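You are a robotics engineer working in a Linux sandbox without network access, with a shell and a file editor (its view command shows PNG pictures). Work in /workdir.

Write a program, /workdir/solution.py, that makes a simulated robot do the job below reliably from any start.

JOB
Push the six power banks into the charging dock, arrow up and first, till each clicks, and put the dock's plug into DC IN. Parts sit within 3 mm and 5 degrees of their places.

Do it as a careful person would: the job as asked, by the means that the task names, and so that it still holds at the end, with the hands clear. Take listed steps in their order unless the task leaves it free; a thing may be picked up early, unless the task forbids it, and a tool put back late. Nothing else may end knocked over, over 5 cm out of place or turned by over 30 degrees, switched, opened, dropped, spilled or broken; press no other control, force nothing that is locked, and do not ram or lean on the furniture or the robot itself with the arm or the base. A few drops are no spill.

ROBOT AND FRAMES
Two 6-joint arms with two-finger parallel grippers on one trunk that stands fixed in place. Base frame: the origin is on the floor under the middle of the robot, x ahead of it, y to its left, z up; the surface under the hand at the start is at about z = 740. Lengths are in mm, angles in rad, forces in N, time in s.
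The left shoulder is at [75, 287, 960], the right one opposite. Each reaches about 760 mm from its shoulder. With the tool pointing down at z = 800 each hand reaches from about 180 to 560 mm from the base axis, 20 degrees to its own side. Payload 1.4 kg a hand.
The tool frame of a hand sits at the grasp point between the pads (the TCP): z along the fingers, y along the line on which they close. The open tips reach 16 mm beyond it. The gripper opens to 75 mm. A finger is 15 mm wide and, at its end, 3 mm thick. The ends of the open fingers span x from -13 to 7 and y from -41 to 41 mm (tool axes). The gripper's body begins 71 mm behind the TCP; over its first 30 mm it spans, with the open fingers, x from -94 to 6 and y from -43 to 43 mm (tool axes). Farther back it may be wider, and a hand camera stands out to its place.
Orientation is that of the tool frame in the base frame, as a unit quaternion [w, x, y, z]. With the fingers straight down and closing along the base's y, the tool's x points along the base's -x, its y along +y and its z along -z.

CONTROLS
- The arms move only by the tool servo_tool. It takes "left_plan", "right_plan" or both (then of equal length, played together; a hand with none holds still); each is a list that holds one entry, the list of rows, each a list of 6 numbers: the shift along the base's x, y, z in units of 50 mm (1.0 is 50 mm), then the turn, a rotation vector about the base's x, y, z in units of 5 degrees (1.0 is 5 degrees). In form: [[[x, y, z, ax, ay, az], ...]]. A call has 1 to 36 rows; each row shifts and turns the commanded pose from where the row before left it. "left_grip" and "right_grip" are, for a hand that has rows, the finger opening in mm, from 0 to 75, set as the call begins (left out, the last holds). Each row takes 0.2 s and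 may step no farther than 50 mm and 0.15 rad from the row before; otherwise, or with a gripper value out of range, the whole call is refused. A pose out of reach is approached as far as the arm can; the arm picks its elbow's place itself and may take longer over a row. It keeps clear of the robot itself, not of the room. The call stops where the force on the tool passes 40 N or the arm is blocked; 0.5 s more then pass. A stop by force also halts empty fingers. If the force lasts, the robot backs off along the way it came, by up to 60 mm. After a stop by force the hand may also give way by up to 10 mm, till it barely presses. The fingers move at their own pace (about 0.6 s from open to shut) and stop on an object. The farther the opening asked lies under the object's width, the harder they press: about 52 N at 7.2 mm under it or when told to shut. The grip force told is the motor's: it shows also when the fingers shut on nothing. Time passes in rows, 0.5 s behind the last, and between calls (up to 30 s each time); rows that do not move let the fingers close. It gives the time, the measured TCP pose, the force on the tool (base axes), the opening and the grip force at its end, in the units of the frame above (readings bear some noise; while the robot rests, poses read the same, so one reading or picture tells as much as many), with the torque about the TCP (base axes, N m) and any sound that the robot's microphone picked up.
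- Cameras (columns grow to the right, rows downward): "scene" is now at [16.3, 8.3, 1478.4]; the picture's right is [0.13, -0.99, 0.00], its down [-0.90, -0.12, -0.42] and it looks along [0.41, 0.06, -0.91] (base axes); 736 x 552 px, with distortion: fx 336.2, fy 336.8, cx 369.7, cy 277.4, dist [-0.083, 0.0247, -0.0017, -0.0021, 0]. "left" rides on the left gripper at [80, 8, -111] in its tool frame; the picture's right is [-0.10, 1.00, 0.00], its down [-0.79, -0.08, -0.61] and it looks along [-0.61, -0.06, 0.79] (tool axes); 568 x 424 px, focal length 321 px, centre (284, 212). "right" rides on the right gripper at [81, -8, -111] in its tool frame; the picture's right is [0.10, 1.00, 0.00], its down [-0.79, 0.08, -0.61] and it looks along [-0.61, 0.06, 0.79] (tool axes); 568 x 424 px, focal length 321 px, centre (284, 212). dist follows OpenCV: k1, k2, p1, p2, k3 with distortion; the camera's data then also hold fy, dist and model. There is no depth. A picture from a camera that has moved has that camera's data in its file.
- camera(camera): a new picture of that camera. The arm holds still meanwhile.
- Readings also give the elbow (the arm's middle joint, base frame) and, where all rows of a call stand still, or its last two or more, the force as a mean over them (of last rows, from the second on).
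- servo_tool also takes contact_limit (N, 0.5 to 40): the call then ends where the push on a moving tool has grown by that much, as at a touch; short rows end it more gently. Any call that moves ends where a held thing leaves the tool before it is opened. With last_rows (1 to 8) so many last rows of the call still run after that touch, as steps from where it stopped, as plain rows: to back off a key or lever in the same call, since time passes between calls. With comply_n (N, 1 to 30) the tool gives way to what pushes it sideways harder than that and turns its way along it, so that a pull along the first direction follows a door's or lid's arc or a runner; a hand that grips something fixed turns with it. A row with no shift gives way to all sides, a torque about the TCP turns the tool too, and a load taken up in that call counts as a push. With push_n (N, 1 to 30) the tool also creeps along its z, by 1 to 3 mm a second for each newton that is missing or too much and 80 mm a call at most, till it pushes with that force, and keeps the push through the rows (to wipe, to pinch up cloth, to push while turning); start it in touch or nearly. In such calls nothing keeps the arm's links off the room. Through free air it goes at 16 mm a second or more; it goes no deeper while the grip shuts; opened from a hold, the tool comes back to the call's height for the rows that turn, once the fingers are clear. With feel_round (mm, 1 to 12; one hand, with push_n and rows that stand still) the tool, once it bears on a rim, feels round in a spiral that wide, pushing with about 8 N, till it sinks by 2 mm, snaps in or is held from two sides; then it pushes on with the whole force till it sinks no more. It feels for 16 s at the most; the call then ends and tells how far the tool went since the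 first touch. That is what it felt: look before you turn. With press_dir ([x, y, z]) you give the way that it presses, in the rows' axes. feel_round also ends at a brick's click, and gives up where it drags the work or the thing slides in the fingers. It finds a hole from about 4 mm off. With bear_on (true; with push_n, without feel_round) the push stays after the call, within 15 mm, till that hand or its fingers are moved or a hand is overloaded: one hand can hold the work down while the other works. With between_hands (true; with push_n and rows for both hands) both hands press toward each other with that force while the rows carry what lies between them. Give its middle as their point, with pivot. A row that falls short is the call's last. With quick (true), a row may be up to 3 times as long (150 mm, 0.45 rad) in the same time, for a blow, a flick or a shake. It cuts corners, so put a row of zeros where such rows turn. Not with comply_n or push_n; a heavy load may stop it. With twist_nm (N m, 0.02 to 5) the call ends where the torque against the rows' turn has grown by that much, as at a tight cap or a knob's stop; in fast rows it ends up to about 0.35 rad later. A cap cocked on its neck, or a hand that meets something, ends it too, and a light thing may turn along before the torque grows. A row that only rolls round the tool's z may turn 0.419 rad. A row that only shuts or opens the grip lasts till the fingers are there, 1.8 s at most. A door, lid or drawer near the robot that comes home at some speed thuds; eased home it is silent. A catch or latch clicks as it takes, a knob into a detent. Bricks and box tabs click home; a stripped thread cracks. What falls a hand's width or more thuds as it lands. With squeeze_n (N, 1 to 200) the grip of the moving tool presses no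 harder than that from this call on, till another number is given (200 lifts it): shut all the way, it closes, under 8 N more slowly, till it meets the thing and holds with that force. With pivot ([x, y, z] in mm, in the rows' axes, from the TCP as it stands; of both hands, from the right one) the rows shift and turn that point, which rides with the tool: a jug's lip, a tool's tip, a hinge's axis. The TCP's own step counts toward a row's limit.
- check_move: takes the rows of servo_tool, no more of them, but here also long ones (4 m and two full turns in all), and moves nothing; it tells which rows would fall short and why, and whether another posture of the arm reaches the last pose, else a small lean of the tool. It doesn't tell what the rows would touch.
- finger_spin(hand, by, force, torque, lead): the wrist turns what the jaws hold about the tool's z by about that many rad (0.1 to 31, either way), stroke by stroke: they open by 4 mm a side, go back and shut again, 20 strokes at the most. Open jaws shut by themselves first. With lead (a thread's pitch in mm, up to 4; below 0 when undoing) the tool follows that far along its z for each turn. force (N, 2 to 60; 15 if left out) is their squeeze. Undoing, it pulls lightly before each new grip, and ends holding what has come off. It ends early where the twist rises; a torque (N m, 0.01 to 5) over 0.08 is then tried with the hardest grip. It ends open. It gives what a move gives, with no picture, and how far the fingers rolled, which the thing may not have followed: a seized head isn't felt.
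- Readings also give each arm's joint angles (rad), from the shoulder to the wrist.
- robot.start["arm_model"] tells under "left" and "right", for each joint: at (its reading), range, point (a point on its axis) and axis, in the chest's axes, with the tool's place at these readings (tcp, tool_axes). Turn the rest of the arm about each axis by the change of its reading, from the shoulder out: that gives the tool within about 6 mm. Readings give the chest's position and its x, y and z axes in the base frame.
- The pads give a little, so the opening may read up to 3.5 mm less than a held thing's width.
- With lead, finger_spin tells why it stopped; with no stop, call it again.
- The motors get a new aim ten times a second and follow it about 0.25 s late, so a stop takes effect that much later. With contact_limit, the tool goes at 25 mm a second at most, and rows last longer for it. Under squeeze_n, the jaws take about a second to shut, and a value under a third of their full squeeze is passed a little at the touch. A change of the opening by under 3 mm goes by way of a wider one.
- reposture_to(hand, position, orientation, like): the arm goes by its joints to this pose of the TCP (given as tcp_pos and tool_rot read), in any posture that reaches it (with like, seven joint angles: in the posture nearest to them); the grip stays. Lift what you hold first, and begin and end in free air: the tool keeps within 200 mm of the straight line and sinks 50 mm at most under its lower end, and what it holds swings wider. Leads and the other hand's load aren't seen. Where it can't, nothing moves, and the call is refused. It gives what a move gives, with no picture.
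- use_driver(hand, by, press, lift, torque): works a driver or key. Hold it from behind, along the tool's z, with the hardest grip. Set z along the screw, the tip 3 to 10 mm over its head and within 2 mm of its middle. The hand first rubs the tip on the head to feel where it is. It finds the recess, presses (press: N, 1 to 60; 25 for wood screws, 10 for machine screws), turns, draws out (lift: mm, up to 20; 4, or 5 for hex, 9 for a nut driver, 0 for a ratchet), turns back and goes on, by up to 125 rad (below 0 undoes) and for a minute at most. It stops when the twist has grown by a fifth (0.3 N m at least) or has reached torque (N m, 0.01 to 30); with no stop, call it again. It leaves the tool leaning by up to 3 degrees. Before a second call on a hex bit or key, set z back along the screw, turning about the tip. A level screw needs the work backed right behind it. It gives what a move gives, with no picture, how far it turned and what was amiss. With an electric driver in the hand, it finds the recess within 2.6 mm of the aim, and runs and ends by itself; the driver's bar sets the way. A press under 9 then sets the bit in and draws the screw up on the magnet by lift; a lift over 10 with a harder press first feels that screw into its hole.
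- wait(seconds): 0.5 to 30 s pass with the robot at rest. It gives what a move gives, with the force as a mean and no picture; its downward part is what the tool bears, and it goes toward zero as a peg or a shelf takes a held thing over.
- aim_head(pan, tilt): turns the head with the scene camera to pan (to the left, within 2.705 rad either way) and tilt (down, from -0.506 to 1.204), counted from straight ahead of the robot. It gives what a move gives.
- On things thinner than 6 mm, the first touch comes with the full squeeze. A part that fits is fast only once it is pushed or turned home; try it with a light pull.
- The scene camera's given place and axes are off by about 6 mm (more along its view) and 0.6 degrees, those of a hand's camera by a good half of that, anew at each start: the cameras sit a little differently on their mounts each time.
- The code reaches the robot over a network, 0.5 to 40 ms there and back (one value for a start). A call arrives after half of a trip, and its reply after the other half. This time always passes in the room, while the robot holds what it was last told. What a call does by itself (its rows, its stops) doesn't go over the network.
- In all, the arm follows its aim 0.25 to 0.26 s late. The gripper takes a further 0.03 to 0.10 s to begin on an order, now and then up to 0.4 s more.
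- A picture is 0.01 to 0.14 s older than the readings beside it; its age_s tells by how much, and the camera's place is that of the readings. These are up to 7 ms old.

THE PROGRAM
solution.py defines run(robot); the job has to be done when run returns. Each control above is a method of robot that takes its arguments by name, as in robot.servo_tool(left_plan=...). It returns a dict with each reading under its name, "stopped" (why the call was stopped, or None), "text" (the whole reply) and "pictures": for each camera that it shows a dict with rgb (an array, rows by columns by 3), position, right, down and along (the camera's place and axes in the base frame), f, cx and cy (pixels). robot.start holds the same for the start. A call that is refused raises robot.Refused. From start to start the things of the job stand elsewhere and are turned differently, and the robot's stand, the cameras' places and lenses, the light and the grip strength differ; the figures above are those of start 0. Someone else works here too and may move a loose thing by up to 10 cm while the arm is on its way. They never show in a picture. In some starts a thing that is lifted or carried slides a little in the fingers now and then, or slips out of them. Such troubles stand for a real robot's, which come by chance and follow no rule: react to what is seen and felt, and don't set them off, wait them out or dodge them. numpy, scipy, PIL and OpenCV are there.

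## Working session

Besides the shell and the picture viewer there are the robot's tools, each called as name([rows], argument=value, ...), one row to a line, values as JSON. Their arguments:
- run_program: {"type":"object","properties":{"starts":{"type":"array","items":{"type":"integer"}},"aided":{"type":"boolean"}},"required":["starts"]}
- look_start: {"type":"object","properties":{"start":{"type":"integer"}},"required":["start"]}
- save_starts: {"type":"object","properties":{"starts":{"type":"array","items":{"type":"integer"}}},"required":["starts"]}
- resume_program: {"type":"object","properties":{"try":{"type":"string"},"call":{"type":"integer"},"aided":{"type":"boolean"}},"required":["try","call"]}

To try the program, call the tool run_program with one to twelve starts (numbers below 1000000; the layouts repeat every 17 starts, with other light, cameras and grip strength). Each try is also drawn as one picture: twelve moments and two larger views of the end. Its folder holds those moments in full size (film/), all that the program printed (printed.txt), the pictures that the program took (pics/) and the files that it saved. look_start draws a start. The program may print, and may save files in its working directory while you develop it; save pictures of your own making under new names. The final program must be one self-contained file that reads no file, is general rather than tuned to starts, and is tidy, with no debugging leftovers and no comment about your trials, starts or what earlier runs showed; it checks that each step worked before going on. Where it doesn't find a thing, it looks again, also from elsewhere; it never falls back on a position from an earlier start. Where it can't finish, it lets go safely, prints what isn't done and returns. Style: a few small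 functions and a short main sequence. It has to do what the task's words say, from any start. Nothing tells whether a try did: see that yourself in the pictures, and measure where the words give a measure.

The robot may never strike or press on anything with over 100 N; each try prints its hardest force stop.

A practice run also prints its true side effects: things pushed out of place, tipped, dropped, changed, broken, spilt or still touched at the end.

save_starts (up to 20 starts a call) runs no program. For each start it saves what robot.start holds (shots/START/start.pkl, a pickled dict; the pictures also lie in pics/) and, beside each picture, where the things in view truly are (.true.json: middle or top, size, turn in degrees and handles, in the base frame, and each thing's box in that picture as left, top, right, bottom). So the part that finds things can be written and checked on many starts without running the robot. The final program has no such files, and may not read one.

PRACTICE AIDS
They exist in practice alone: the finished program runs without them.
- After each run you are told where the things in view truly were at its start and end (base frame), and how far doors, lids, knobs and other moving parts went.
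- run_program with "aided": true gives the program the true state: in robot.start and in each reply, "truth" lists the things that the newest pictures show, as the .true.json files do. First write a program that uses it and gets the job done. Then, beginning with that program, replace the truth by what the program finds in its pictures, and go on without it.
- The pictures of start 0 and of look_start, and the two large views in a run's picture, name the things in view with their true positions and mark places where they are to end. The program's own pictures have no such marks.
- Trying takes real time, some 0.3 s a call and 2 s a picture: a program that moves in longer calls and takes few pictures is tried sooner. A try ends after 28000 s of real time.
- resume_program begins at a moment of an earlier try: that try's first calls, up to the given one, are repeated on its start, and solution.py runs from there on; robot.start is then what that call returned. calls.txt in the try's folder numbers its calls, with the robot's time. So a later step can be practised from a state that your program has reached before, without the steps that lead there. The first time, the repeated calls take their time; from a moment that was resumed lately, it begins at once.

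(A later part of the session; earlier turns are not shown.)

```bash
cd /workdir && cat src/a_geometry.py src/c_motion.py
```

```text
"""Load six power banks into the charging dock and put the dock's plug into DC IN.

Lengths are in mm and angles in degrees. Poses are 4x4 matrices. The dock's frame has its origin at
the middle of its front foot, x into the slots and z up; a part's x points the way it goes in.
"""
import itertools
from collections import namedtuple

import cv2
import numpy as np
from numpy.linalg import inv, norm
from scipy.linalg import block_diag
from scipy.ndimage import map_coordinates
from scipy.spatial.transform import Rotation

# ---------------------------------------------------------------- shapes

SIGNS = np.array(list(itertools.product((-1, 1), repeat=3)))
UP = np.array([0., 0., 1.])
RANDOM = np.random.default_rng(0)
TABLE_Z = 740.
DOCK_SIZE = np.array([100., 290., 116.])
LABEL_SIZE = np.array([82., 272., 0.])
SLOTS = [np.array([0., y, z]) for z in (34., 82.) for y in (100., 22., -56.)]
JACK = np.array([0., -122., 58.])
SIDES = {"left": 1, "right": -1}
STIFFNESS = np.array([2000., 2000., 2000., 210., 240., 200.])  # N mm a degree, from shoulder to wrist
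# A finger from its end upward, in tool axes: z, least x, most x, thickness.
FINGER = np.array([(16, -5.2, 5.6, 2.6), (10, -10.7, 5.6, 3.7), (-11, -28, 6.2, 7), (-22, -39, 7, 12),
                   (-39, -57, 8, 19), (-52, -96, 9, 26), (-70, -96, 9, 28)])

# nose: from the middle to the leading end; depth: how far that goes in; opening: of the fingers round it.
Part = namedtuple("Part", "name size rounding nose depth opening")
BANK = Part("power bank", np.array([104., 52., 18.]), 2.5, 52., 67., 63.)
PLUG = Part("plug", np.array([27., 13.3, 13.3]), 2.0, 23.5, 10., 32.)
Thing = namedtuple("Thing", "part pose socket", defaults=[None])
Socket = namedtuple("Socket", "name part place")
SOCKETS = [Socket(f"slot {k + 1}", BANK, slot) for k, slot in enumerate(SLOTS)] + [Socket("DC IN", PLUG, JACK)]


class Setback(Exception):
    """A step did not work; the job may go on from a new look at the table."""


# ---------------------------------------------------------------- poses

def frame(x=0., y=0., z=0., rx=0., ry=0., rz=0.):
    """The pose with this position and this rotation vector; lists of numbers give lists of poses."""
    numbers = np.array(np.broadcast_arrays(x, y, z, rx, ry, rz), float).T
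    pose = np.tile(np.eye(4), numbers.shape[:-1] + (1, 1))
    pose[..., :3, :3] = Rotation.from_rotvec(np.radians(numbers[..., 3:])).as_matrix()
    pose[..., :3, 3] = numbers[..., :3]
    return pose


def twist(pose):
    """The six numbers from which frame() makes this pose."""
    return np.concatenate([pose[..., :3, 3], Rotation.from_matrix(pose[..., :3, :3]).as_rotvec(degrees=True)], -1)


def put(pose, points):
    return np.asarray(points, float) @ np.swapaxes(pose[..., :3, :3], -1, -2) + (
        pose[:3, 3] if pose.ndim == 2 else pose[:, None, :3, 3])


def unit(vectors):
    return vectors / (norm(vectors, axis=-1, keepdims=True) + 1e-12)


def dot(a, b):
    return (a * b).sum(-1)


def heading(pose):
    return np.degrees(np.arctan2(pose[1, 0], pose[0, 0]))


def stance(tilt, yaw=0., roll=0.):
    """The tool with its fingers down, leaning ahead by tilt."""
    return frame(rz=yaw) @ frame(rx=roll) @ frame(ry=-tilt) @ np.diag([-1., 1., -1., 1.])


def difference(a, b):
    """Shift and turn from pose a to pose b, in base axes."""
    return np.r_[b[:3, 3] - a[:3, 3], twist(b @ inv(a))[3:]]


def distance(a, b):
    step = twist(inv(a) @ b)
    return norm(step[..., :3], axis=-1) + 2.5 * norm(step[..., 3:], axis=-1)


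def between(a, b, shift, turn):
    """The poses after a on the straight way to b, at most so far apart."""
    step = difference(a, b)
    count = int(np.ceil(max(norm(step[:3]) / shift, norm(step[3:]) / turn, 1)))
    return frame(*a[:3, 3]) @ frame(*np.outer(step, np.arange(1, count + 1) / count)) @ frame(*-a[:3, 3]) @ a


def grid(*axes):
    return np.stack(np.meshgrid(*axes, indexing="ij"), -1).reshape(-1, len(axes)).astype(float)


# ---------------------------------------------------------------- the arm

ROBOT_BASE = (frame(39, 0, 830), np.array([236., 860., 60.]))
ROBOT = [ROBOT_BASE] + [(frame(55, 300 * side, 960), np.array([130., 140., 220.])) for side in SIDES.values()]


def linkage(tool, side):
    """Joint axes, points on them, and the room left to the arm's limits, for tool poses."""
    x, z, tcp = tool[..., :3, 0], tool[..., :3, 2], tool[..., :3, 3]
    foot = np.array([60., 300. * side, 960.]) + 0 * tcp
    wrist = tcp - 166.3 * z - 44. * x
    out = unit((wrist - foot) * [1, 1, 0])
    across = np.cross(UP, out)
    link = unit(z - dot(z, across)[..., None] * across)
    swivel = np.cross(link, across)
    shoulder, knuckle = foot + 20. * out, wrist - 74. * link
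    upper, fore, span = 264., 252.2, norm(knuckle - shoulder, axis=-1)

    def pitch(v):
        return np.arctan2(v[..., 2], dot(v, out))

    rise = pitch(knuckle - shoulder) + np.arccos(np.clip(
        (upper ** 2 + span ** 2 - fore ** 2) / (2 * upper * span), -1, 1))
    elbow = shoulder + upper * (np.cos(rise)[..., None] * out + np.sin(rise)[..., None] * UP)
    bend = pitch(knuckle - elbow) - 0.24 - pitch(link)
    roll = np.arccos(np.clip(-dot(x, swivel), -1, 1))
    room = np.min([(upper + fore - span) / 1.5, (span - 120) / 1.5,
                   np.degrees(1.536 - np.abs(bend)), np.degrees(2.059 - roll)], axis=0)
    return [UP + 0 * out, across, across, across, swivel, z], [foot, shoulder, elbow, knuckle, wrist, wrist], room


def torques(axes, points, place, force):
    return [dot(np.cross(place - point, force), axis) for axis, point in zip(axes, points)]


def bent(axes, points, angles):
    """The motion of the tool when the joints turn by these angles."""
    total = np.eye(4)
    for axis, point, angle in zip(axes, points, angles):
        turn = frame(0, 0, 0, *(axis * angle[..., None]).T)
        turn[..., :3, 3] = point - dot(turn[..., :3, :3], point[..., None, :])
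        total = total @ turn
    return total


def hand_shape(gap, side):
    """Balls (x, y, z, radius in tool axes) that cover the fingers, the gripper and its camera."""
    balls = []
    for z in np.r_[FINGER[:, 0], 0, -30, -45]:
        least, most, thick = (np.interp(-z, -FINGER[:, 0], FINGER[:, i]) for i in (1, 2, 3))
        ys = [s * (gap / 2 + t) for s in (1, -1) for t in (0, thick)]
        balls.append(grid(np.linspace(least, most, int((most - least) / 14) + 2), ys, [z], [0]))
    balls.append(grid(np.linspace(-85, -5, 5), np.linspace(-36, 36, 5), [-85], [14]))
    balls.append(grid([-44], [0], [-115, -140, -170], [40]))
    balls.append(grid([15, 30, 45, 60], [8 * side], [-125], [8]))
    balls.append(grid([86], [8 * side], [-123], [21]))
    return np.vstack(balls)


def part_shape(part, grip):
    """Balls that cover a part which sits at grip in the tool's frame."""
    half = part.size / 2 - 4
    centres = grid(*(np.linspace(-h, h, int(h / 7) + 2) for h in half))
    return np.c_[put(grip, centres), np.full(len(centres), 4.)]


def clearance(tools, balls, boxes):
    """For each tool pose, the least distance between balls that ride on it and boxes (pose, size)."""
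    least = np.full(len(tools), np.inf)
    for pose, size in boxes:
        beyond = np.abs(put(inv(pose) @ tools, balls[:, :3])) - size / 2
        outside = np.maximum(beyond, 0)
        apart = np.sqrt(dot(outside, outside)) + np.minimum(beyond.max(-1), 0) - balls[:, 3]
        least = np.minimum(least, apart.min(-1))
    return least


# ---------------------------------------------------------------- the table and the hands

def lies_flat(thing):
    return thing.pose[2, 3] < TABLE_Z + thing.part.size[2] / 2 + 4 and thing.pose[2, 2] > np.cos(np.radians(7))


def apart(thing, other):
    return norm((thing.pose - other.pose)[:2, 3])


class Table:
    """Where the dock stands, which parts lie loose or stick in sockets, and which sockets are done."""

    def __init__(self):
        self.belief, self.things, self.done = Belief(), [], set()
        self.tried = []  # plans that came to nothing for the socket in hand

    def entering(self, socket, depth, state=None):
        """The pose of a part whose nose is that deep in the socket."""
        return self.belief.dock(state) @ frame(*socket.place) @ frame(depth - socket.part.nose)

    def loose(self, part):
        return [thing for thing in self.things if thing.part is part and thing.socket is None]

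    def fitted(self, socket):
        return next((thing for thing in self.things if thing.socket is socket), None)

    def replace(self, old, new=None):
        self.things = [thing for thing in self.things if thing is not old] + [new] * (new is not None)

    def dock_box(self):
        return self.belief.dock() @ frame(*DOCK_SIZE * [0.5, 0, 0.5]), DOCK_SIZE

    def boxes(self, without=None):
        """Everything on the table that a hand must not meet."""
        if self.belief.first_dock is None:
            return [(frame(560, 0, TABLE_Z), np.array([440., 1100., 2 * DOCK_SIZE[2]]))]
        leaflet = (self.belief.dock() @ frame(260, 20, 133), np.array([200., 540., 266.]))
        parts = [(thing.pose, thing.part.size) for thing in self.things if thing is not without]
        return [leaflet, self.dock_box()] + parts


class Hand:
    """One arm with its gripper and camera. Poses are true ones unless they are called read."""

    def __init__(self, robot, name, table):
        self.robot, self.name, self.side = robot, name, SIDES[name]
        self.table, self.belief = table, table.belief
        self.load, self.source = None, None  # what it holds, posed in the tool's frame, and as it lay before
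        self.taught, self.clicked = False, False
        self.note(robot.start)

    def note(self, reply):
        w, x, y, z = reply[f"{self.name}_tool_rot"]
        self.read = frame(*reply[f"{self.name}_tcp_pos"], *Rotation.from_quat([x, y, z, w]).as_rotvec(degrees=True))
        self.aim, self.gap = self.read, reply[f"{self.name}_finger_gap"]

    def pose(self):
        return self.belief.true(self.name, self.read)

    def holds(self):
        return self.load is not None and self.gap > self.load.part.size[1] - 5

    def carrying(self, pose):
        """The tool's pose that brings the load to pose."""
        return pose @ inv(self.load.pose)

    def look(self):
        return View(self.name, self.robot.camera(camera=self.name)["pictures"][self.name], self.read)

    def servo(self, reads, gap=None, touching=False, **options):
        """One call of servo_tool through these read poses. A touching arm stays bent toward the last of them."""
        rows = [(difference(a, b) / [50, 50, 50, 5, 5, 5]).tolist() for a, b in zip([self.aim, *reads], reads)]
        if gap is not None:
            options[f"{self.name}_grip"] = float(gap)
        before, reply = self.read, self.robot.servo_tool(**{f"{self.name}_plan": [rows]}, **options)
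        self.note(reply)
        self.reply = reply  # DBG
        if touching and not reply["stopped"]:
            self.aim = reads[-1]
        self.belief.moved(self.name, distance(before, self.read))
        heard = str(reply.get("heard"))
        if "snap" in heard or "pop" in heard:  # a catch snaps as it takes and pops as it lets go
            self.clicked = heard.rfind("snap") > heard.rfind("pop")
        if self.load and not self.holds():
            raise Setback(f"the {self.load.part.name} has left the fingers")
        return reply

    def move(self, *goals, pace=20, **options):
        """Go straight from pose to pose; only a stop at a touch that was asked for is no setback."""
        reads, start = [], self.belief.true(self.name, self.aim)
        for goal in goals:
            reads += list(self.belief.read(self.name, between(start, goal, pace, 6)))
            reads, start = reads + reads[-1:], goal
        for stretch in (reads[k:k + 36] for k in range(0, len(reads), 36)):
            reply = self.servo(stretch, **options)
            if reply["stopped"]:
                if "contact_limit" in options:
                    break
                raise Setback(f"the {self.name} arm was stopped: {reply['stopped']}")
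            if distance(self.aim, stretch[-1]) > 28:
                if "out of reach" not in reply["text"]:  # something holds the arm back, so stop pushing at it
                    self.aim = stretch[-1]
                    self.servo(between(self.aim, self.read, 5, 2)[:36], contact_limit=8)
                raise Setback(f"the {self.name} arm falls short of its way")

    def grip(self, gap):
        self.servo([self.read] * 4, gap)

    def slack(self, tools, gap, boxes):
        """For each pose, the least room to the arm's limits, the table's top, the robot itself and the boxes."""
        reads, balls = self.belief.read(self.name, tools), hand_shape(gap, self.side)
        lowest = (put(tools, balls[:, :3])[..., 2] - 1.5 * balls[:, 3]).min(-1)
        slack = np.minimum(2 * linkage(reads, self.side)[2], 10 * (lowest - TABLE_Z))
        for poses, obstacles in ((reads, ROBOT), (tools, boxes)):
            within = slack > 0
            slack[within] = np.minimum(slack[within], clearance(poses[within], balls, obstacles))
        return slack

    def go(self, goal, margin=12., gap=None):
        """Go to a pose by a short way that keeps the hand and its load clear of everything."""
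        if gap is not None and gap < self.gap - 5:
            self.grip(gap)
        balls = hand_shape(max(self.gap, gap or 0), self.side)
        if self.load:
            balls = np.vstack([balls, part_shape(self.load.part, self.load.pose)])
        boxes = self.table.boxes() + [(frame(400, 0, TABLE_Z - 50), np.array([2000., 2000., 100.]))]

        def slack(tools):
            reads = self.belief.read(self.name, tools)
            own = [margin - 3 + linkage(reads, self.side)[2], clearance(reads, balls, ROBOT)]
            return np.array(own + [clearance(tools, balls, [box]) for box in boxes]).T

        for margin, pace in ((margin, 20 if self.load else 32), (0.7 * margin, 14), (0.5 * margin, 10)):
            way = route(self.pose(), goal, slack, margin)
            if way:
                return self.move(*way, pace=pace, gap=gap)
        raise Setback("there is no free way")


def route(start, goal, slack, margin):
    """Poses that lead from start to goal with margin to spare at each obstacle, or None.

    Near an end, less will do for the obstacles that are close to it. Two trees of straight ways grow
    from the ends toward random poses, and toward each other.
    """
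    ends = np.array([start, goal])
    at_ends, line = np.minimum(slack(ends), margin), [start, *between(start, goal, 20, 8)]

    def toward(a, b):
        tools = between(a, b, 12, 4)
        away = norm(tools[:, None, :3, 3] - ends[:, :3, 3], axis=-1, keepdims=True)
        free = (slack(tools) >= np.minimum((at_ends - 1.5 + 0.15 * away).min(1), margin)).all(1)
        return list(tools[:np.append(free, False).argmin()]), free.all()

    def grow(tree, target):
        path = tree[distance(target, np.array([path[-1] for path in tree])).argmin()]
        steps, arrived = toward(path[-1], target)
        tree += [path + steps[:k] for k in range(len(steps), 0, -4)]
        return path + steps, arrived

    def tightened(path):
        way, k = [path[0]], 0
        while k < len(path) - 1:
            k = next((j for j in range(len(path) - 1, k, -2) if toward(path[k], path[j])[1]), k + 1)
            way.append(path[k])
        for k in range(1, len(way) - 1):
            chord = between(way[k - 1], way[k + 1], 12, 4)
            nearer = between(way[k], chord[distance(way[k], chord).argmin()], 10, 6)[::-1]
            way[k] = next((p for p in nearer if toward(way[k - 1], p)[1] and toward(p, way[k + 1])[1]), way[k])
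        return way

    if toward(start, goal)[1]:
        return [goal]
    trees = [[start]], [[goal]]
    for k in range(300):
        near, step = line[RANDOM.integers(len(line))], RANDOM.normal(size=6) * min(25 + 5 * k, 60 + k / 2)
        target = frame(*near[:3, 3] + (step[0] / 2, step[1] / 2, abs(step[2]) / 2), *step[3:] * (0.05, 0.1, 0.6))
        one, _ = grow(trees[k % 2], target @ frame(*-near[:3, 3]) @ near)
        other, met = grow(trees[1 - k % 2], one[-1])
        if met:
            back = tightened((one + other[-2::-1])[::1 if k % 2 else -1])[::-1]
            return tightened([start] + [p for a, b in zip(back, back[1:]) for p in between(a, b, 12, 4)])[1:]
    return None


# ---------------------------------------------------------------- plans

# Tool poses in a part's frame: as the fingers come down, and once they hold it (they squeeze the plug straight).
Grasp = namedtuple("Grasp", "taking holding awkward")
# A hand takes a thing to its socket or, if a spot is given, to that spot; with no holding pose it drags it there.
Plan = namedtuple("Plan", "score hand thing grasp spot", defaults=[None] * 4)
PAD = np.array([-2., 0., 10.])
LINE_OF_SIGHT = np.linspace((80, 0, -111, 0), (15, 0, 44, 0), 20)  # from a hand's camera to what the fingers hover over
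BEFORE, PART_WAY = -8., 36.  # depths of a nose: safely before its socket, and so far in that a bank stays there


def all_grasps(part, alongs):
    along, tilt, turn, roll = grid(alongs, np.arange(0, 43, 3.5), [0, 180], [0, -8, 8]).T
    height = 2.5 + 6 * np.cos(np.radians(tilt)) + 7.6 * np.sin(np.radians(tilt)) - part.size[2] / 2
    rise = np.abs(np.sin(np.radians(roll))) * part.opening / 2
    taking = frame(along, 0, height + rise) @ stance(tilt, turn, roll) @ frame(*-PAD)
    straight = frame(along, 0, height + rise / 4) @ stance(tilt, turn) @ frame(*-PAD)
    awkward = 0.1 * np.abs(tilt - 32) + 0.4 * np.abs(roll) + 0.03 * np.abs(along) + turn / 180
    awkward += 2 * (tilt < 5) * (along < -30)  # the gripper would hide the dock's marks
    return Grasp(taking, straight if part is PLUG else taking, awkward)


GRASPS = {BANK.name: all_grasps(BANK, [-40, -35, -28, -20, -10, 0, 10, 20, 30]),
          PLUG.name: all_grasps(PLUG, [-6, -3, 0])}


def room_at(hand, thing, poses, gap=None, room=10.):
    """For each grasp, the least room of the hand with the thing at these poses; gap is given when taking it."""
    grasps, boxes = GRASPS[thing.part.name], hand.table.boxes(without=thing)
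    room, tools = room + 0 * grasps.awkward, grasps.taking if gap else grasps.holding
    for pose in poses:
        roomy = room > 2.5
        if roomy.any():
            slack = hand.slack(pose @ tools[roomy], gap or thing.part.size[1] + 10, boxes)
            room[roomy] = np.minimum(room[roomy], slack)
    return np.where(room > 2.5, room, -np.inf)


def room_on_table(hand, thing, pose, room=10.):
    """For each grasp, the room to take a thing; none if the robot's base would hide it from the hand's camera."""
    above = frame(z=28) @ pose
    reads = hand.belief.read(hand.name, above @ GRASPS[thing.part.name].taking)
    room = np.where(clearance(reads, LINE_OF_SIGHT, [ROBOT_BASE]) > 3, room, -np.inf)
    return room_at(hand, thing, [pose, above], thing.part.opening, room)


def rooms_at_socket(hands, thing, socket):
    """Hands with their room for each grasp, going all the way in (which earns a bonus) or part of it."""
    for before in (BEFORE, -2):
        rooms = [(hand, room_at(hand, thing, [hand.table.entering(socket, d) for d in (depth, before)]), bonus)
                 for hand in hands for depth, bonus in ((thing.part.depth, 3), (min(PART_WAY, thing.part.depth), 0))]
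        if max(room.max() for _, room, _ in rooms) > 0:
            return rooms
    raise Setback(f"no hand has room at {socket.name}")


def in_vain(hand, thing, takings, within):
    """For each way of taking a thing, how much speaks against it from plans that came to nothing."""
    return sum(2 * (distance(plan.thing.pose, thing.pose) < 30)
               + (plan.hand is hand) * (0.5 + (distance(plan.grasp.taking, takings) < within))
               for plan in hand.table.tried)


def best_grasp(hand, thing, room):
    """The roomiest and least awkward grasp."""
    grasps = GRASPS[thing.part.name]
    score = room - grasps.awkward - in_vain(hand, thing, grasps.taking, 15)
    k = score.argmax()
    return Plan(score[k], hand, thing, Grasp(*(column[k] for column in grasps)))


def best(plans):
    return max([Plan(-np.inf), *plans], key=lambda plan: plan.score)


def plan_fitting(thing, pose, rooms):
    """The best way to take a thing from a pose on the table straight to its socket."""
    return best(best_grasp(hand, thing, room_on_table(hand, thing, pose, room) + bonus) for hand, room, bonus in rooms)


def free_spots(table, thing):
    """Free places for a thing on the table before the dock, the nearest and straightest first."""
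    x, y, turn = grid([-90, -130, -170, -210], np.arange(-175, 211, 35), [0, -25, 25, -50, 50]).T
    spots = table.belief.dock() @ frame(x, y, thing.part.size[2] / 2, rz=turn)
    free = clearance(spots, part_shape(thing.part, np.eye(4)), table.boxes(without=thing)) > 22
    cost = norm(spots[:, :3, 3] - thing.pose[:3, 3], axis=1) + 3 * np.abs(turn)
    return [spots[k] for k in cost.argsort() if free[k] and spots[k, 0, 3] > 280]


def plan_relay(hands, thing, rooms):
    """The best way to move a thing to a spot from which it can be taken to its socket."""
    takers, found = [(hand, room_on_table(hand, thing, thing.pose)) for hand in hands], Plan(-np.inf)
    for spot in free_spots(hands[0].table, thing):
        plan = best(best_grasp(hand, thing, room_at(hand, thing, [spot, frame(z=25) @ spot], room=room))
                    for hand, room in takers)
        if plan.score > found.score + 1:
            score = min(plan.score, plan_fitting(thing, spot, rooms).score - 3, 6)
            found = best([found, plan._replace(score=score, spot=spot)])
        if found.score > 5:
            break
    return found


def plan_drag(hands, thing):
    """The best way to drag a thing into the open with the shut fingers on its top."""
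    table, balls = hands[0].table, part_shape(thing.part, np.eye(4))
    boxes = table.boxes(without=thing)
    hemmed = boxes + [(frame(z=-70) @ ROBOT_BASE[0], ROBOT_BASE[1])]
    tilt, yaw, roll = grid([0, -20, 20, 35], np.arange(0, 360, 20), [0, -20, 20]).T
    tools = frame(z=thing.part.size[2] / 2) @ stance(tilt, yaw, roll) @ frame(z=-16)
    middle, plans = put(table.belief.dock(), [-120, 0, 0]), []
    for angle in np.radians(np.arange(0, 360, 22.5)):
        way = frame(*np.outer([np.cos(angle), np.sin(angle)], np.arange(0, 51, 10))) @ thing.pose
        free = clearance(way, balls, hemmed)
        gain = min(free[-1], 40) + 5 * min(free.min() - min(free[0], 5), 0) - 0.2 * norm(way[-1, :3, 3] - middle)
        for hand in hands:
            room = np.min([hand.slack(p @ tools, 0, boxes) for p in (frame(z=45) @ way[0], way[0], way[-1])], axis=0)
            against = 0.1 * (np.abs(tilt) + np.abs(roll)) + 6 * in_vain(hand, thing, tools, 110)
            score = np.where(room > 4, gain + np.minimum(room, 15) - against, -np.inf)
            plans.append(Plan(score.max(), hand, thing, Grasp(tools[score.argmax()], None, 0), way[-1]))
    return best(plans)


def choose(hands, socket):
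    """The next move for a socket. Banks that lean or lie close to the dock go first, while there is room."""
    table, balls = hands[0].table, part_shape(socket.part, np.eye(4))

    def from_dock(thing):
        return clearance(thing.pose[None], balls, [table.dock_box()])[0] if lies_flat(thing) else -99

    things = sorted(table.loose(socket.part), key=from_dock)
    if not things:
        raise Setback(f"no {socket.part.name} is in sight")
    plan, rooms = Plan(-np.inf), rooms_at_socket(hands, things[0], socket)
    for group, enough in [([thing], 0) for thing in things if from_dock(thing) < 75] + [(things, 4)]:
        plan = best([plan] + [plan_fitting(thing, thing.pose, rooms) for thing in group])
        if plan.score < enough:
            plan = best([plan] + [plan_relay(hands, thing, rooms) for thing in group])
        if plan.score >= enough or not lies_flat(group[0]):
            break
    if plan.score < (-1 if lies_flat(things[0]) else -6):
        plan = next((drag for drag in (plan_drag(hands, thing) for thing in things) if drag.hand), plan)
    if plan.hand is None:
        raise Setback(f"no {socket.part.name} is within reach")
    return plan
```

```bash
cd /workdir && cat src/d_job.py src/dev_tail.py
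```

```text
# ---------------------------------------------------------------- looking

# How far a thing may be from a guess at its pose, if it lies flat and if it need not.
FLAT, LOOSELY = (20, 20, 0.7, 0.2, 0.2, 10), (6, 6, 6, 6, 6, 6)
FINGERS_BOX = (frame(-43, 0, -26), np.array([108., 134., 92.]))  # dark like the plug, so painted out in its search


def park(hand):
    read = frame(180, 545 * hand.side, 1020) @ stance(12, 50 * hand.side)
    hand.go(hand.belief.true(hand.name, read), margin=12 if hand.taught else 30, gap=75)


def find(table, view, part, near):
    """The loose parts of this kind that a view shows on the table, best first."""
    camera = table.belief.camera(view)(table.belief.state)
    hidden = [table.dock_box()] + [(thing.pose, thing.part.size) for thing in table.things if thing.socket]
    poses = spot_parts(*ground_map(view, camera, part, (*near[:2], TABLE_Z + part.size[2] - 2), hidden), part)
    places = [put(inv(table.belief.dock()), pose[:3, 3]) - JACK for pose in poses]
    return [pose for pose, place in zip(poses, places) if part is BANK or (place[0] < 150 and norm(place) < 310)]


def head_view(robot):
    return View("scene", robot.camera(camera="scene")["pictures"]["scene"])


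def look_down(hands, place, height):
    """Look at a place on the table with the hand that can do it best; returns that hand and its view."""
    tilt, yaw = grid([0, 10, 20], np.arange(-120, 121, 15)).T
    tools = frame(*place[:2], TABLE_Z) @ stance(tilt, yaw) @ frame(15, 0, -height)
    ease = np.array([np.minimum(hand.slack(tools, 75, hand.table.boxes()), 30) for hand in hands])
    k, j = np.unravel_index((ease - 0.3 * tilt - 0.03 * np.abs(yaw)).argmax(), ease.shape)
    hands[k].go(tools[j], margin=25)
    view = hands[k].look()
    see_dock(hands[k], view)
    view.cover(view.grey, inv(view.pose) @ view.tool @ FINGERS_BOX[0], FINGERS_BOX[1], 1.)
    return hands[k], view


def overviews(robot, table, hands):
    """Views of the table: the head's first, then, for as long as more are asked for, some from elsewhere."""
    yield head_view(robot)
    for pan, tilt in ((0.5, 1.1), (-0.4, 1.1), (0.1, 0.85), (0.1, 1.2)):
        robot.aim_head(pan=pan, tilt=tilt)
        view = head_view(robot)
        robot.aim_head(pan=robot.start["head pan, tilt"][0], tilt=robot.start["head pan, tilt"][1])
        yield view
    if hands[0].taught:
        for place in ((-50, -180, 0), (-170, -120, 0), (-170, 120, 0), (-30, 230, 0)):
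            hand, view = look_down(hands, put(table.belief.dock(), place), 200)
            park(hand)
            yield view


def note_loose(table, view, part, count):
    """Add the parts that a view shows to those that are known, up to count."""
    belief = table.belief
    for pose in find(table, view, part, (400, 50) if part is BANK else put(belief.dock(), JACK)):
        known = table.loose(part)
        if len(known) < count and all(norm((pose - thing.pose)[:3, 3]) > 35 for thing in known):
            sight = belief.sight(view, lambda state: pose, match_part(part), (3, 2), (10, 10, 0.5, 0.1, 0.1, 6))
            if sight.share > 0.3:
                table.things.append(Thing(part, pose @ sight.pose))


def note_patches(table, view, count):
    """Add orange patches that nothing known accounts for to the loose banks, up to count, and return them."""
    camera = table.belief.camera(view)(table.belief.state)
    poses = spot_patches(*ground_map(view, camera, BANK, (400, 50, TABLE_Z + 28), table.boxes()))
    say("patches", [twist(pose)[[0, 1, 5]].round() for pose in poses])  # DBG
    patches = [Thing(BANK, pose) for pose in poses[:count - len(table.loose(BANK))]]
    table.things += patches
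    return patches


def survey(robot, table, hands, part):
    """With the arms out of the way, find the dock and the loose parts; look again if some of one kind are missing.

    Returns the things that are mere guesses.
    """
    for hand in hands:
        park(hand)
    belief, table.things = table.belief, [thing for thing in table.things if thing.socket]
    counts = {kind.name: sum(s.part is kind and not table.fitted(s) for s in SOCKETS) for kind in (BANK, PLUG)}
    for k, view in enumerate(overviews(robot, table, hands)):
        if belief.first_dock is None:
            belief.first_dock = spot_dock(view)
            if belief.first_dock is None:
                continue
            belief.adopt(belief.sight(view, belief.dock, match_label, (6, 3)), 0.4)
        for kind in (BANK, PLUG):
            note_loose(table, view, kind, counts[kind.name])
        patches = note_patches(table, view, counts[BANK.name]) if part is BANK and k == 0 else []
        say("survey", counts, [twist(t.pose)[[0, 1, 5]].round().astype(int).tolist() for t in table.things if not t.socket])  # DBG
        if patches or len(table.loose(part)) == counts[part.name]:
            return patches
    if belief.first_dock is None:
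        raise Setback("the dock is not in sight")
    return []


def inspect(robot, hands, thing):
    """Measure a thing in doubt from close by. A bank may lean on something or lie on another."""
    table, belief, (part, guess, _) = hands[0].table, hands[0].belief, thing
    head, (hand, close) = head_view(robot), look_down(hands, guess[:3, 3], 150)
    if part is BANK:
        cameras = [belief.camera(view)(belief.state) for view in (head, close)]
        poses, spread = [search_bank([head, close], cameras, guess[:3, 3])], LOOSELY
    else:
        poses, spread = find(table, close, part, guess[:3, 3]), FLAT
    for pose in poses:
        sight = belief.sight(close, lambda state: pose, match_close(part), (12, 6, 3, 3), spread)
        say("inspect", sight.share, twist(pose).round(), twist(pose @ sight.pose).round())  # DBG
        seen = Thing(part, pose @ sight.pose)
        if sight.share > 0.3 and apart(seen, thing) < 40:
            flat = frame(*seen.pose[:2, 3], TABLE_Z + part.size[2] / 2, rz=heading(seen.pose))
            table.replace(thing, Thing(part, flat if lies_flat(seen) else seen.pose @ frame(z=3)))
            break
    park(hand)


def see_dock(hand, view, hint=None):
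    """Refine the belief from the marks on the dock's face."""
    sight = hand.belief.sight(view, hand.belief.dock, match_face, (7, 4, 3), hint=hint)
    return hand.belief.adopt(sight, 0.09 if hand.taught else 0.25)


def blank_orange(hand, view, without=None):
    """Blank the slots with their strips, and the other banks, whose edges would mislead."""
    table, camera = hand.table, inv(hand.belief.camera(view)(hand.belief.state))
    for slot in SLOTS:
        view.cover(view.chroma, camera @ hand.belief.dock() @ frame(*slot + [0, 0, 2]), np.array([1, 60, 28]), np.nan)
    for thing in table.things:
        if thing.part is BANK and thing is not without:
            hidden = BANK.depth * (thing.socket is not None)
            view.cover(view.chroma, camera @ thing.pose @ frame(-hidden / 2), BANK.size + (6 - hidden, 3, 3), np.nan)


def teach(hand):
    """Learn how the arm truly stands from views of the dock's face."""
    belief = hand.belief
    x, y, z, tilt = grid([-260, -150, -105], np.arange(-400, 401, 25), [170, 200], [12, 25]).T
    seen = 0
    for best_y, best_tilt in ((70, 12), (-70, 25), (0, 25), (140, 25)):
        tools = belief.dock() @ frame(x, y, z) @ stance(tilt, np.degrees(np.arctan2(-y, 60 - x)))
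        cost = np.abs(y - best_y) + 8 * np.abs(tilt - best_tilt) + z - 2 * x
        cost += 100 * np.maximum(12 - hand.slack(tools, 75, hand.table.boxes()), 0)
        hand.go(tools[cost.argmin()], margin=30)
        view = hand.look()
        guess = inv(belief.camera(view)(belief.state)) @ belief.dock()
        seen += (seen > 0 and see_dock(hand, view)) or see_dock(hand, view, search_dock(view, guess))
        if seen == 2:
            break
    hand.taught = seen > 0
    park(hand)
    if not hand.taught:
        raise Setback(f"the {hand.name} hand's camera doesn't find the dock")


def see_lying(hand, view, thing):
    """The thing as the hand's camera finds it on the table now."""
    belief, (part, last, _) = hand.belief, thing
    if lies_flat(thing):
        spotted = [pose for pose in find(hand.table, view, part, last[:2, 3])
                   if distance(pose, last) < 70 and norm((pose - last)[:3, 3]) < 30]
        guesses, match, spread = spotted[:1] + [last], match_part(part), FLAT
    else:
        guesses, match, spread = [last], match_close(part), LOOSELY
    for pose in guesses:
        sight = belief.sight(view, lambda state: pose, match, (10, 5, 3), spread)
        say("lying", sight.share, len(guesses), twist(inv(last) @ pose @ sight.pose))  # DBG
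        if belief.adopt(sight, 0.5 if part is BANK and spread is FLAT and pose is last else 0.35):
            return Thing(part, pose @ sight.pose)
    raise Setback(f"the {part.name} does not lie as it seemed to")


def see_fitted(hand, view, thing):
    """The bank as the hand's camera finds it in its slot now, or else as it was left there."""
    table, (part, _, socket) = hand.table, thing
    blank_orange(hand, view, without=thing)

    def sight_at(depth):
        return depth, hand.belief.sight(view, lambda state: table.entering(socket, depth, state),
                                        match_close(part, depth), (10, 5, 3), (6, 0.4, 1, 0.3, 1.2, 0.4))

    depth, sight = max(map(sight_at, (25, 35, 45, 55, 65)), key=lambda pair: pair[1].share)
    say("fitted", sight.share, depth + twist(sight.pose)[0], twist(sight.pose))  # DBG
    if hand.belief.adopt(sight, 0.35):
        return Thing(part, table.entering(socket, depth) @ sight.pose, socket)
    return thing


def see_held(hand, view):
    """Measure how the load sits between the fingers, where it may have swung or slid down."""
    belief, (part, last, _) = hand.belief, hand.load
    tool, found = belief.bias(hand.name, hand.read), None
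    blank_orange(hand, view)
    for swing, drop in grid([0, 8, -8, 16, -16, 26, -26, 40, -40], [0, 7, 13]):
        grip = frame(*PAD, ry=swing) @ frame(*-PAD) @ last @ frame(z=-drop)
        sight = belief.sight(view, lambda state: tool(state) @ hand.read @ grip, match_close(part), (12, 6, 3, 3),
                             (4, 1.5, 2, 2, 4, 2))
        if found is None or sight.share > found.share + 0.08:
            found = sight._replace(pose=grip @ sight.pose)
        if found.share > 0.55:
            break
    say("held", found.share, int(swing), twist(inv(last) @ found.pose))  # DBG
    if not belief.adopt(found, 0.36):
        return False
    hand.load = Thing(part, found.pose)
    return True


def see_arrow(hand, view):
    """Whether the held bank shows its arrow on top and at its leading end."""
    camera = hand.belief.camera(view)(hand.belief.state)
    return len(match_marks(view, inv(camera) @ hand.pose() @ hand.load.pose, 3, BANK_MARKS[:1]).points) > 0


# ---------------------------------------------------------------- steps

def hover(hand, thing, grasp, height):
    """Bring the open fingers over a thing and return it as it is seen from there."""
    belief = hand.belief
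    hand.go(frame(z=height) @ thing.pose @ grasp.taking, gap=thing.part.opening)
    view, tool = hand.look(), belief.bias(hand.name, hand.read)
    belief.adopt(belief.sight(view, lambda state: tool(state) @ hand.read, match_fingertips(hand.gap), (24, 4)), 1)
    see_dock(hand, view)
    seen = (see_fitted if thing.socket else see_lying)(hand, view, thing)
    hand.table.replace(thing, seen)
    return seen


def take(plan):
    """Close the fingers on a thing, looking at it on the way down."""
    _, hand, thing, grasp, _ = plan
    table, part = hand.table, thing.part
    if not thing.socket and hand.slack(frame(z=[70]) @ thing.pose @ grasp.taking, 75, table.boxes())[0] > 4:
        thing = hover(hand, thing, grasp, 70)
    thing = hover(hand, thing, grasp, 28)
    goal = thing.pose @ grasp.taking
    if hand.slack(goal[None], part.opening, table.boxes(without=thing))[0] < 0:
        raise Setback(f"there is no room for the hand at the {part.name}")
    hand.move(frame(z=22) @ goal)
    hand.move(goal, pace=5, contact_limit=14)
    say("down", twist(inv(goal) @ hand.pose()))  # DBG
    if (hand.pose() - goal)[2, 3] > 4:
        raise Setback(f"the fingers don't get down round the {part.name}")
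    hand.grip(0)
    say("gap", hand.gap)  # DBG
    excess = hand.gap - part.size[1]
    if excess < 3.5:
        table.replace(thing)
    if abs(excess) > 3.5:
        hand.grip(part.opening)
        raise Setback(f"the fingers don't hold the {part.name} squarely")
    hand.load, hand.source, hand.clicked = Thing(part, inv(grasp.holding)), thing, False


def lift(hand):
    hand.move(frame(z=34) @ hand.pose(), pace=8)
    see_held(hand, hand.look())


def release(hand, socket=None):
    """Open the fingers and draw them back from the load, which stays in a socket or on the table."""
    part, grip, _ = hand.load
    hand.table.things.append(Thing(part, hand.pose() @ grip, socket))
    hand.load = None
    hand.grip(part.size[1] + 13)
    if socket and hand.clicked:
        hand.table.done.add(socket.name)
    back = unit(hand.pose()[:3, 0] * (1, 1, 0))
    hand.move(frame(*12 * back + 32 * UP) @ hand.pose(), pace=10)


def lower(hand, way, force):
    """Go down till something is touched. An early touch may be just the joints' friction, so it is tried again."""
    hand.move(*way, pace=5, contact_limit=force)
    if (hand.pose() - way[-1])[2, 3] > 12:
        hand.move(way[-1], pace=5, contact_limit=force)


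def put_down(hand, spot):
    hand.go(hand.carrying(frame(z=22) @ spot))
    see_held(hand, hand.look())
    lower(hand, hand.carrying(frame(z=[12, -1.5]) @ spot), 10)
    release(hand)


def drag(plan):
    _, hand, thing, grasp, spot = plan
    touch = thing.pose @ grasp.taking
    hand.go(frame(z=45) @ touch, gap=0)
    lower(hand, frame(z=[-5]) @ touch, 8)
    say("touch", twist(inv(thing.pose) @ hand.pose() @ frame(z=16)))  # DBG
    here = hand.pose()
    if (here - touch)[2, 3] > 20:
        raise Setback(f"the fingers don't get down on the {thing.part.name}")
    hand.move(here, here, here, frame(*(spot - thing.pose)[:3, 3]) @ here, pace=4, touching=True, push_n=6)
    say("dragged", twist(inv(spot) @ hand.pose() @ frame(z=16)))  # DBG
    hand.move(frame(z=35) @ hand.pose(), pace=10)


def nose(hand, socket):
    """Where the load's nose is, and how it is turned, counted from the socket's mouth."""
    reach = socket.part.nose
    return twist(inv(hand.table.entering(socket, reach)) @ hand.pose() @ hand.load.pose @ frame(reach))


def stand_off(hand, socket):
    """The depth at which the load waits before the socket: as far back as there is room for the hand."""
    table, depths = hand.table, np.arange(-14., BEFORE)
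    room = hand.slack(hand.carrying(table.entering(socket, depths)), hand.gap + 10, table.boxes())
    return depths[room > 3].min(initial=BEFORE)


def slide(hand, socket, *depths, rise=0., **options):
    """Move the load along the socket's axis."""
    poses = [hand.carrying(frame(z=rise) @ hand.table.entering(socket, depth)) for depth in depths]
    hand.move(*poses, touching=depths[-1] > 0, **options)
    say("slide", depths, nose(hand, socket), hand.reply[hand.name + "_ft_force"])  # DBG


def press(hand, socket, force):
    """Push the load home with a slight wiggle and ease off. The aim allows for how the soft joints bend."""
    mouth, rows = hand.table.entering(socket, socket.part.nose), np.arange(36)
    ramp = np.interp(rows, [-1, 9, 30, 34], [0, 1, 1, 0])
    way = np.interp(rows, [12, 28], [0, np.clip(socket.part.depth - nose(hand, socket)[0], 5, 10)])
    phase, wiggle = np.radians(60) * rows, 2 * np.minimum(2 * ramp, 1)
    forces = np.c_[force * ramp, wiggle * np.sin(phase), wiggle * np.cos(phase)] @ mouth[:3, :3].T
    axes, points, _ = linkage(hand.pose(), hand.side)
    angles = torques(axes, points, mouth[:3, 3], forces) / STIFFNESS[:, None]
    tools = bent(axes, points, angles) @ frame(*np.outer(mouth[:3, 0], way)) @ hand.pose()
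    hand.servo(hand.belief.read(hand.name, tools), touching=True, contact_limit=28)
    say("press", force, nose(hand, socket), hand.reply[hand.name + "_ft_force"], (hand.reply["stopped"] or "")[:18])  # DBG


def align(hand, socket, rise, within):
    """Bring the load's nose close before the socket's mouth, and make sure of it by a look."""
    def aligned():
        off = nose(hand, socket)
        return off[0] > -7 and np.abs(off[1:3] - (0, rise)).max() < within and np.abs(off[3:]).max() < 1.5

    for attempt in range(20):
        if attempt % 5 == 0 or aligned():
            view = hand.look()
            seen = see_dock(hand, view) or attempt > 8
            seen = seen and (socket.part is PLUG or see_held(hand, view) and see_arrow(hand, view))
            say("align", seen, nose(hand, socket))  # DBG
            if seen and aligned():
                return
        slide(hand, socket, stand_off(hand, socket), -4, rise=rise, pace=5)
        if norm(nose(hand, socket)[1:3] - (0, rise)) > 8:
            break
    raise Setback(f"the {socket.part.name} can't be lined up with {socket.name}")


def enter(hand, socket):
    """Get the bank's nose into the slot."""
    hand.go(hand.carrying(hand.table.entering(socket, stand_off(hand, socket))))
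    for _ in range(4):
        align(hand, socket, 1, 1.1)
        slide(hand, socket, 16, rise=1, pace=3, contact_limit=12)
        if nose(hand, socket)[0] > 9:
            return
        slide(hand, socket, stand_off(hand, socket), pace=5)
    raise Setback(f"the {socket.part.name} doesn't go into {socket.name}")


def push(hand, socket):
    """Push the bank in till it clicks, or as far as there is room for the hand."""
    table, depths = hand.table, np.arange(20, BANK.depth + 1)
    room = hand.slack(hand.carrying(table.entering(socket, depths)), hand.gap + 10, table.boxes())
    if room[-1] < 1.5:
        return slide(hand, socket, depths[room > 3].max(initial=PART_WAY - 4), rise=1, pace=4, contact_limit=15)
    for force in (9, 12, 14):
        slide(hand, socket, BANK.depth - 5, rise=1, pace=5, contact_limit=15)
        if not hand.clicked:
            press(hand, socket, force)
        if hand.clicked:
            return


def plug_in(hand, socket):
    """Set the barrel into the jack, which the plug hides but for a first look from below, and press it home."""
    hand.go(hand.carrying(frame(z=-11) @ hand.table.entering(socket, -15)))
    for rise in (1, 2, 0, 1.5, 3, -1):
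        align(hand, socket, rise, 0.8)
        slide(hand, socket, 5, rise=rise, pace=2)
        for force in (10, 13):
            if abs(nose(hand, socket)[2] - 1) < 4:
                press(hand, socket, force)
        if hand.clicked:
            return
        slide(hand, socket, -12, rise=nose(hand, socket)[2], pace=4)
    raise Setback(f"the plug doesn't go into {socket.name}")


def next_plan(robot, hands, socket):
    """The next move toward a filled socket, with the other hand out of the way."""
    table = hands[0].table
    thing = table.fitted(socket)
    if not thing:
        doubts = survey(robot, table, hands, socket.part) + [plan.thing for plan in table.tried[-1:]]
        for thing in table.loose(socket.part):
            if any(apart(thing, doubt) < 60 for doubt in doubts):
                inspect(robot, hands, thing)
        return choose(hands, socket)
    seated = table.entering(socket, socket.part.depth)
    plan = best(best_grasp(hand, thing, room_on_table(hand, thing, thing.pose, room_at(hand, thing, [seated])))
                for hand in hands)
    if plan.hand is None:
        raise Setback(f"no hand has room at {socket.name}")
    for hand in hands:
        if hand is not plan.hand:
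            park(hand)
    return plan


def carry_out(plan, socket):
    hand = plan.hand
    if plan.grasp.holding is None:
        return drag(plan)
    take(plan)
    if not plan.thing.socket:
        lift(hand)
        if plan.spot is not None:
            return put_down(hand, plan.spot)
        (enter if socket.part is BANK else plug_in)(hand, socket)
    if socket.part is BANK:
        push(hand, socket)
    release(hand, socket)


def advance(robot, hands, socket):
    """One move: bring a part within reach, put it into the socket, or push it home."""
    plan, tried = next_plan(robot, hands, socket), hands[0].table.tried
    say("PLAN", socket.name, plan.hand.name, plan.score, twist(plan.thing.pose)[[0, 1, 5]].round(), "drag" if plan.grasp.holding is None else "grasp", twist(plan.grasp.taking @ frame(*PAD) @ inv(stance(0))).round(), plan.spot is not None and twist(plan.spot)[[0, 1, 5]].round())  # DBG
    tried.append(plan)
    carry_out(plan, socket)
    tried.pop()


def depth_in(hand, socket):
    """How deep the load's nose is in the socket; minus infinity if it is nowhere before its mouth."""
    off = nose(hand, socket)
    return off[0] if norm(off[1:3]) < 20 else -np.inf


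def recover(hand, socket, failures):
    """After a setback, leave a load in its socket or on a free spot, and draw the hand clear."""
    if hand.load and (hand.clicked or depth_in(hand, socket) > (30 if hand.holds() else 10)):
        return release(hand, socket)
    if not hand.holds():
        hand.load = None
        return hand.move(frame(z=25 * (hand.pose()[2, 3] < 880)) @ hand.pose(), pace=8)
    if depth_in(hand, socket) > -10:
        slide(hand, socket, stand_off(hand, socket), rise=nose(hand, socket)[2], pace=5)
    spots = [hand.source.pose] * (hand.source.socket is None) + free_spots(hand.table, hand.source)
    spots = [spot for spot in spots if hand.slack(hand.carrying(spot[None]), hand.gap + 10, hand.table.boxes()) > 0]
    if len(spots) <= failures:
        raise Setback("there is no free spot within reach")
    put_down(hand, spots[failures])


def let_go(hand, socket):
    """As a last resort, lower the load till it rests on something, and leave it there."""
    if hand.holds():
        height = (hand.pose() @ hand.load.pose)[2, 3] - hand.load.part.size[2] / 2 - TABLE_Z
        lower(hand, frame(z=[-height]) @ hand.pose(), 8)
        release(hand, socket if depth_in(hand, socket) > 10 else None)


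def attempt(robot, step, *arguments):
    """Run a step and tell whether it went through."""
    try:
        step(*arguments)
        return True
    except (Setback, robot.Refused, ValueError, IndexError, cv2.error) as setback:
        say("SETBACK", step.__name__, setback, "" if isinstance(setback, Setback) else traceback.format_exc())  # DBG
        print(f"{step.__name__}: {setback}")
        return False


def fill(robot, table, hands, socket):
    """Work on a socket till its part has clicked home, or till there have been too many setbacks."""
    table.tried, setbacks = [], 0
    for _ in range(20):
        if socket.name in table.done or setbacks == 10:
            return
        if not attempt(robot, advance, robot, hands, socket):
            setbacks += 1
            for hand in hands:
                if not any(attempt(robot, recover, hand, socket, failures) for failures in range(3)):
                    attempt(robot, let_go, hand, socket)
                hand.load = None


def run(robot):
    table = Table()
    hands = [Hand(robot, name, table) for name in SIDES]
    if any(attempt(robot, survey, robot, table, hands, BANK) for _ in range(2)):
        ready = [hand for hand in hands if any(attempt(robot, teach, hand) for _ in range(2))]
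        for socket in SOCKETS if ready else []:
            fill(robot, table, ready, socket)
    for hand in hands:
        attempt(robot, park, hand)
    robot.camera(camera="scene")  # DBG
    missing = [socket.name for socket in SOCKETS if socket.name not in table.done]
    print("Not done: " + ", ".join(missing) if missing else "All six power banks and the plug have clicked home.")


# ---- dev wrapper
import pickle, traceback, time
np.set_printoptions(precision=2, suppress=True, linewidth=200)
DEBUG, LOG, NOTES = [], [], []


def say(*a):
    NOTES.append(f"[{len(LOG) - 1}] " + " ".join(f"{x:.2f}" if isinstance(x, float) else str(x) for x in a))


class Logged:
    def __init__(self, robot):
        self.robot, self.start, self.Refused = robot, robot.start, robot.Refused
        LOG.append(("start", {}, robot.start))

    def __getattr__(self, name):
        def call(**k):
            r = getattr(self.robot, name)(**k)
            for d in DEBUG:
                d.setdefault("call", len(LOG) - 1)
            LOG.append((name, k, {a: b for a, b in r.items() if a != "pictures" or name == "camera"}))
            if r.get("stopped"):
                say("STOP", r["stopped"][:110])
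            if r.get("heard"):
                say("HEARD", r["heard"])
            return r
        return call


_run = globals().get("dev_run") or run


def run(robot):
    try:
        _run(Logged(robot))
    except Exception:
        say(traceback.format_exc())
        print(traceback.format_exc()[-600:])
    finally:
        for d in DEBUG:
            d.setdefault("call", len(LOG) - 1)
        light = [dict(call=d["call"], kind=d["kind"], seen=d["seen"], jump=d["jump"], error=d["error"],
                      pixels=d["m"].pixels, points=d["m"].points, sought=d["m"].sought) for d in DEBUG]
        for _, _, r in LOG[1:]:
            for p in r.get("pictures", {}).values():
                p.pop("rgb", None)
        pickle.dump((LOG, light, KEEP), open("log.pkl", "wb"))
        open("notes.txt", "w").write("\n".join(NOTES) + "\n")


KEEP = {}
```

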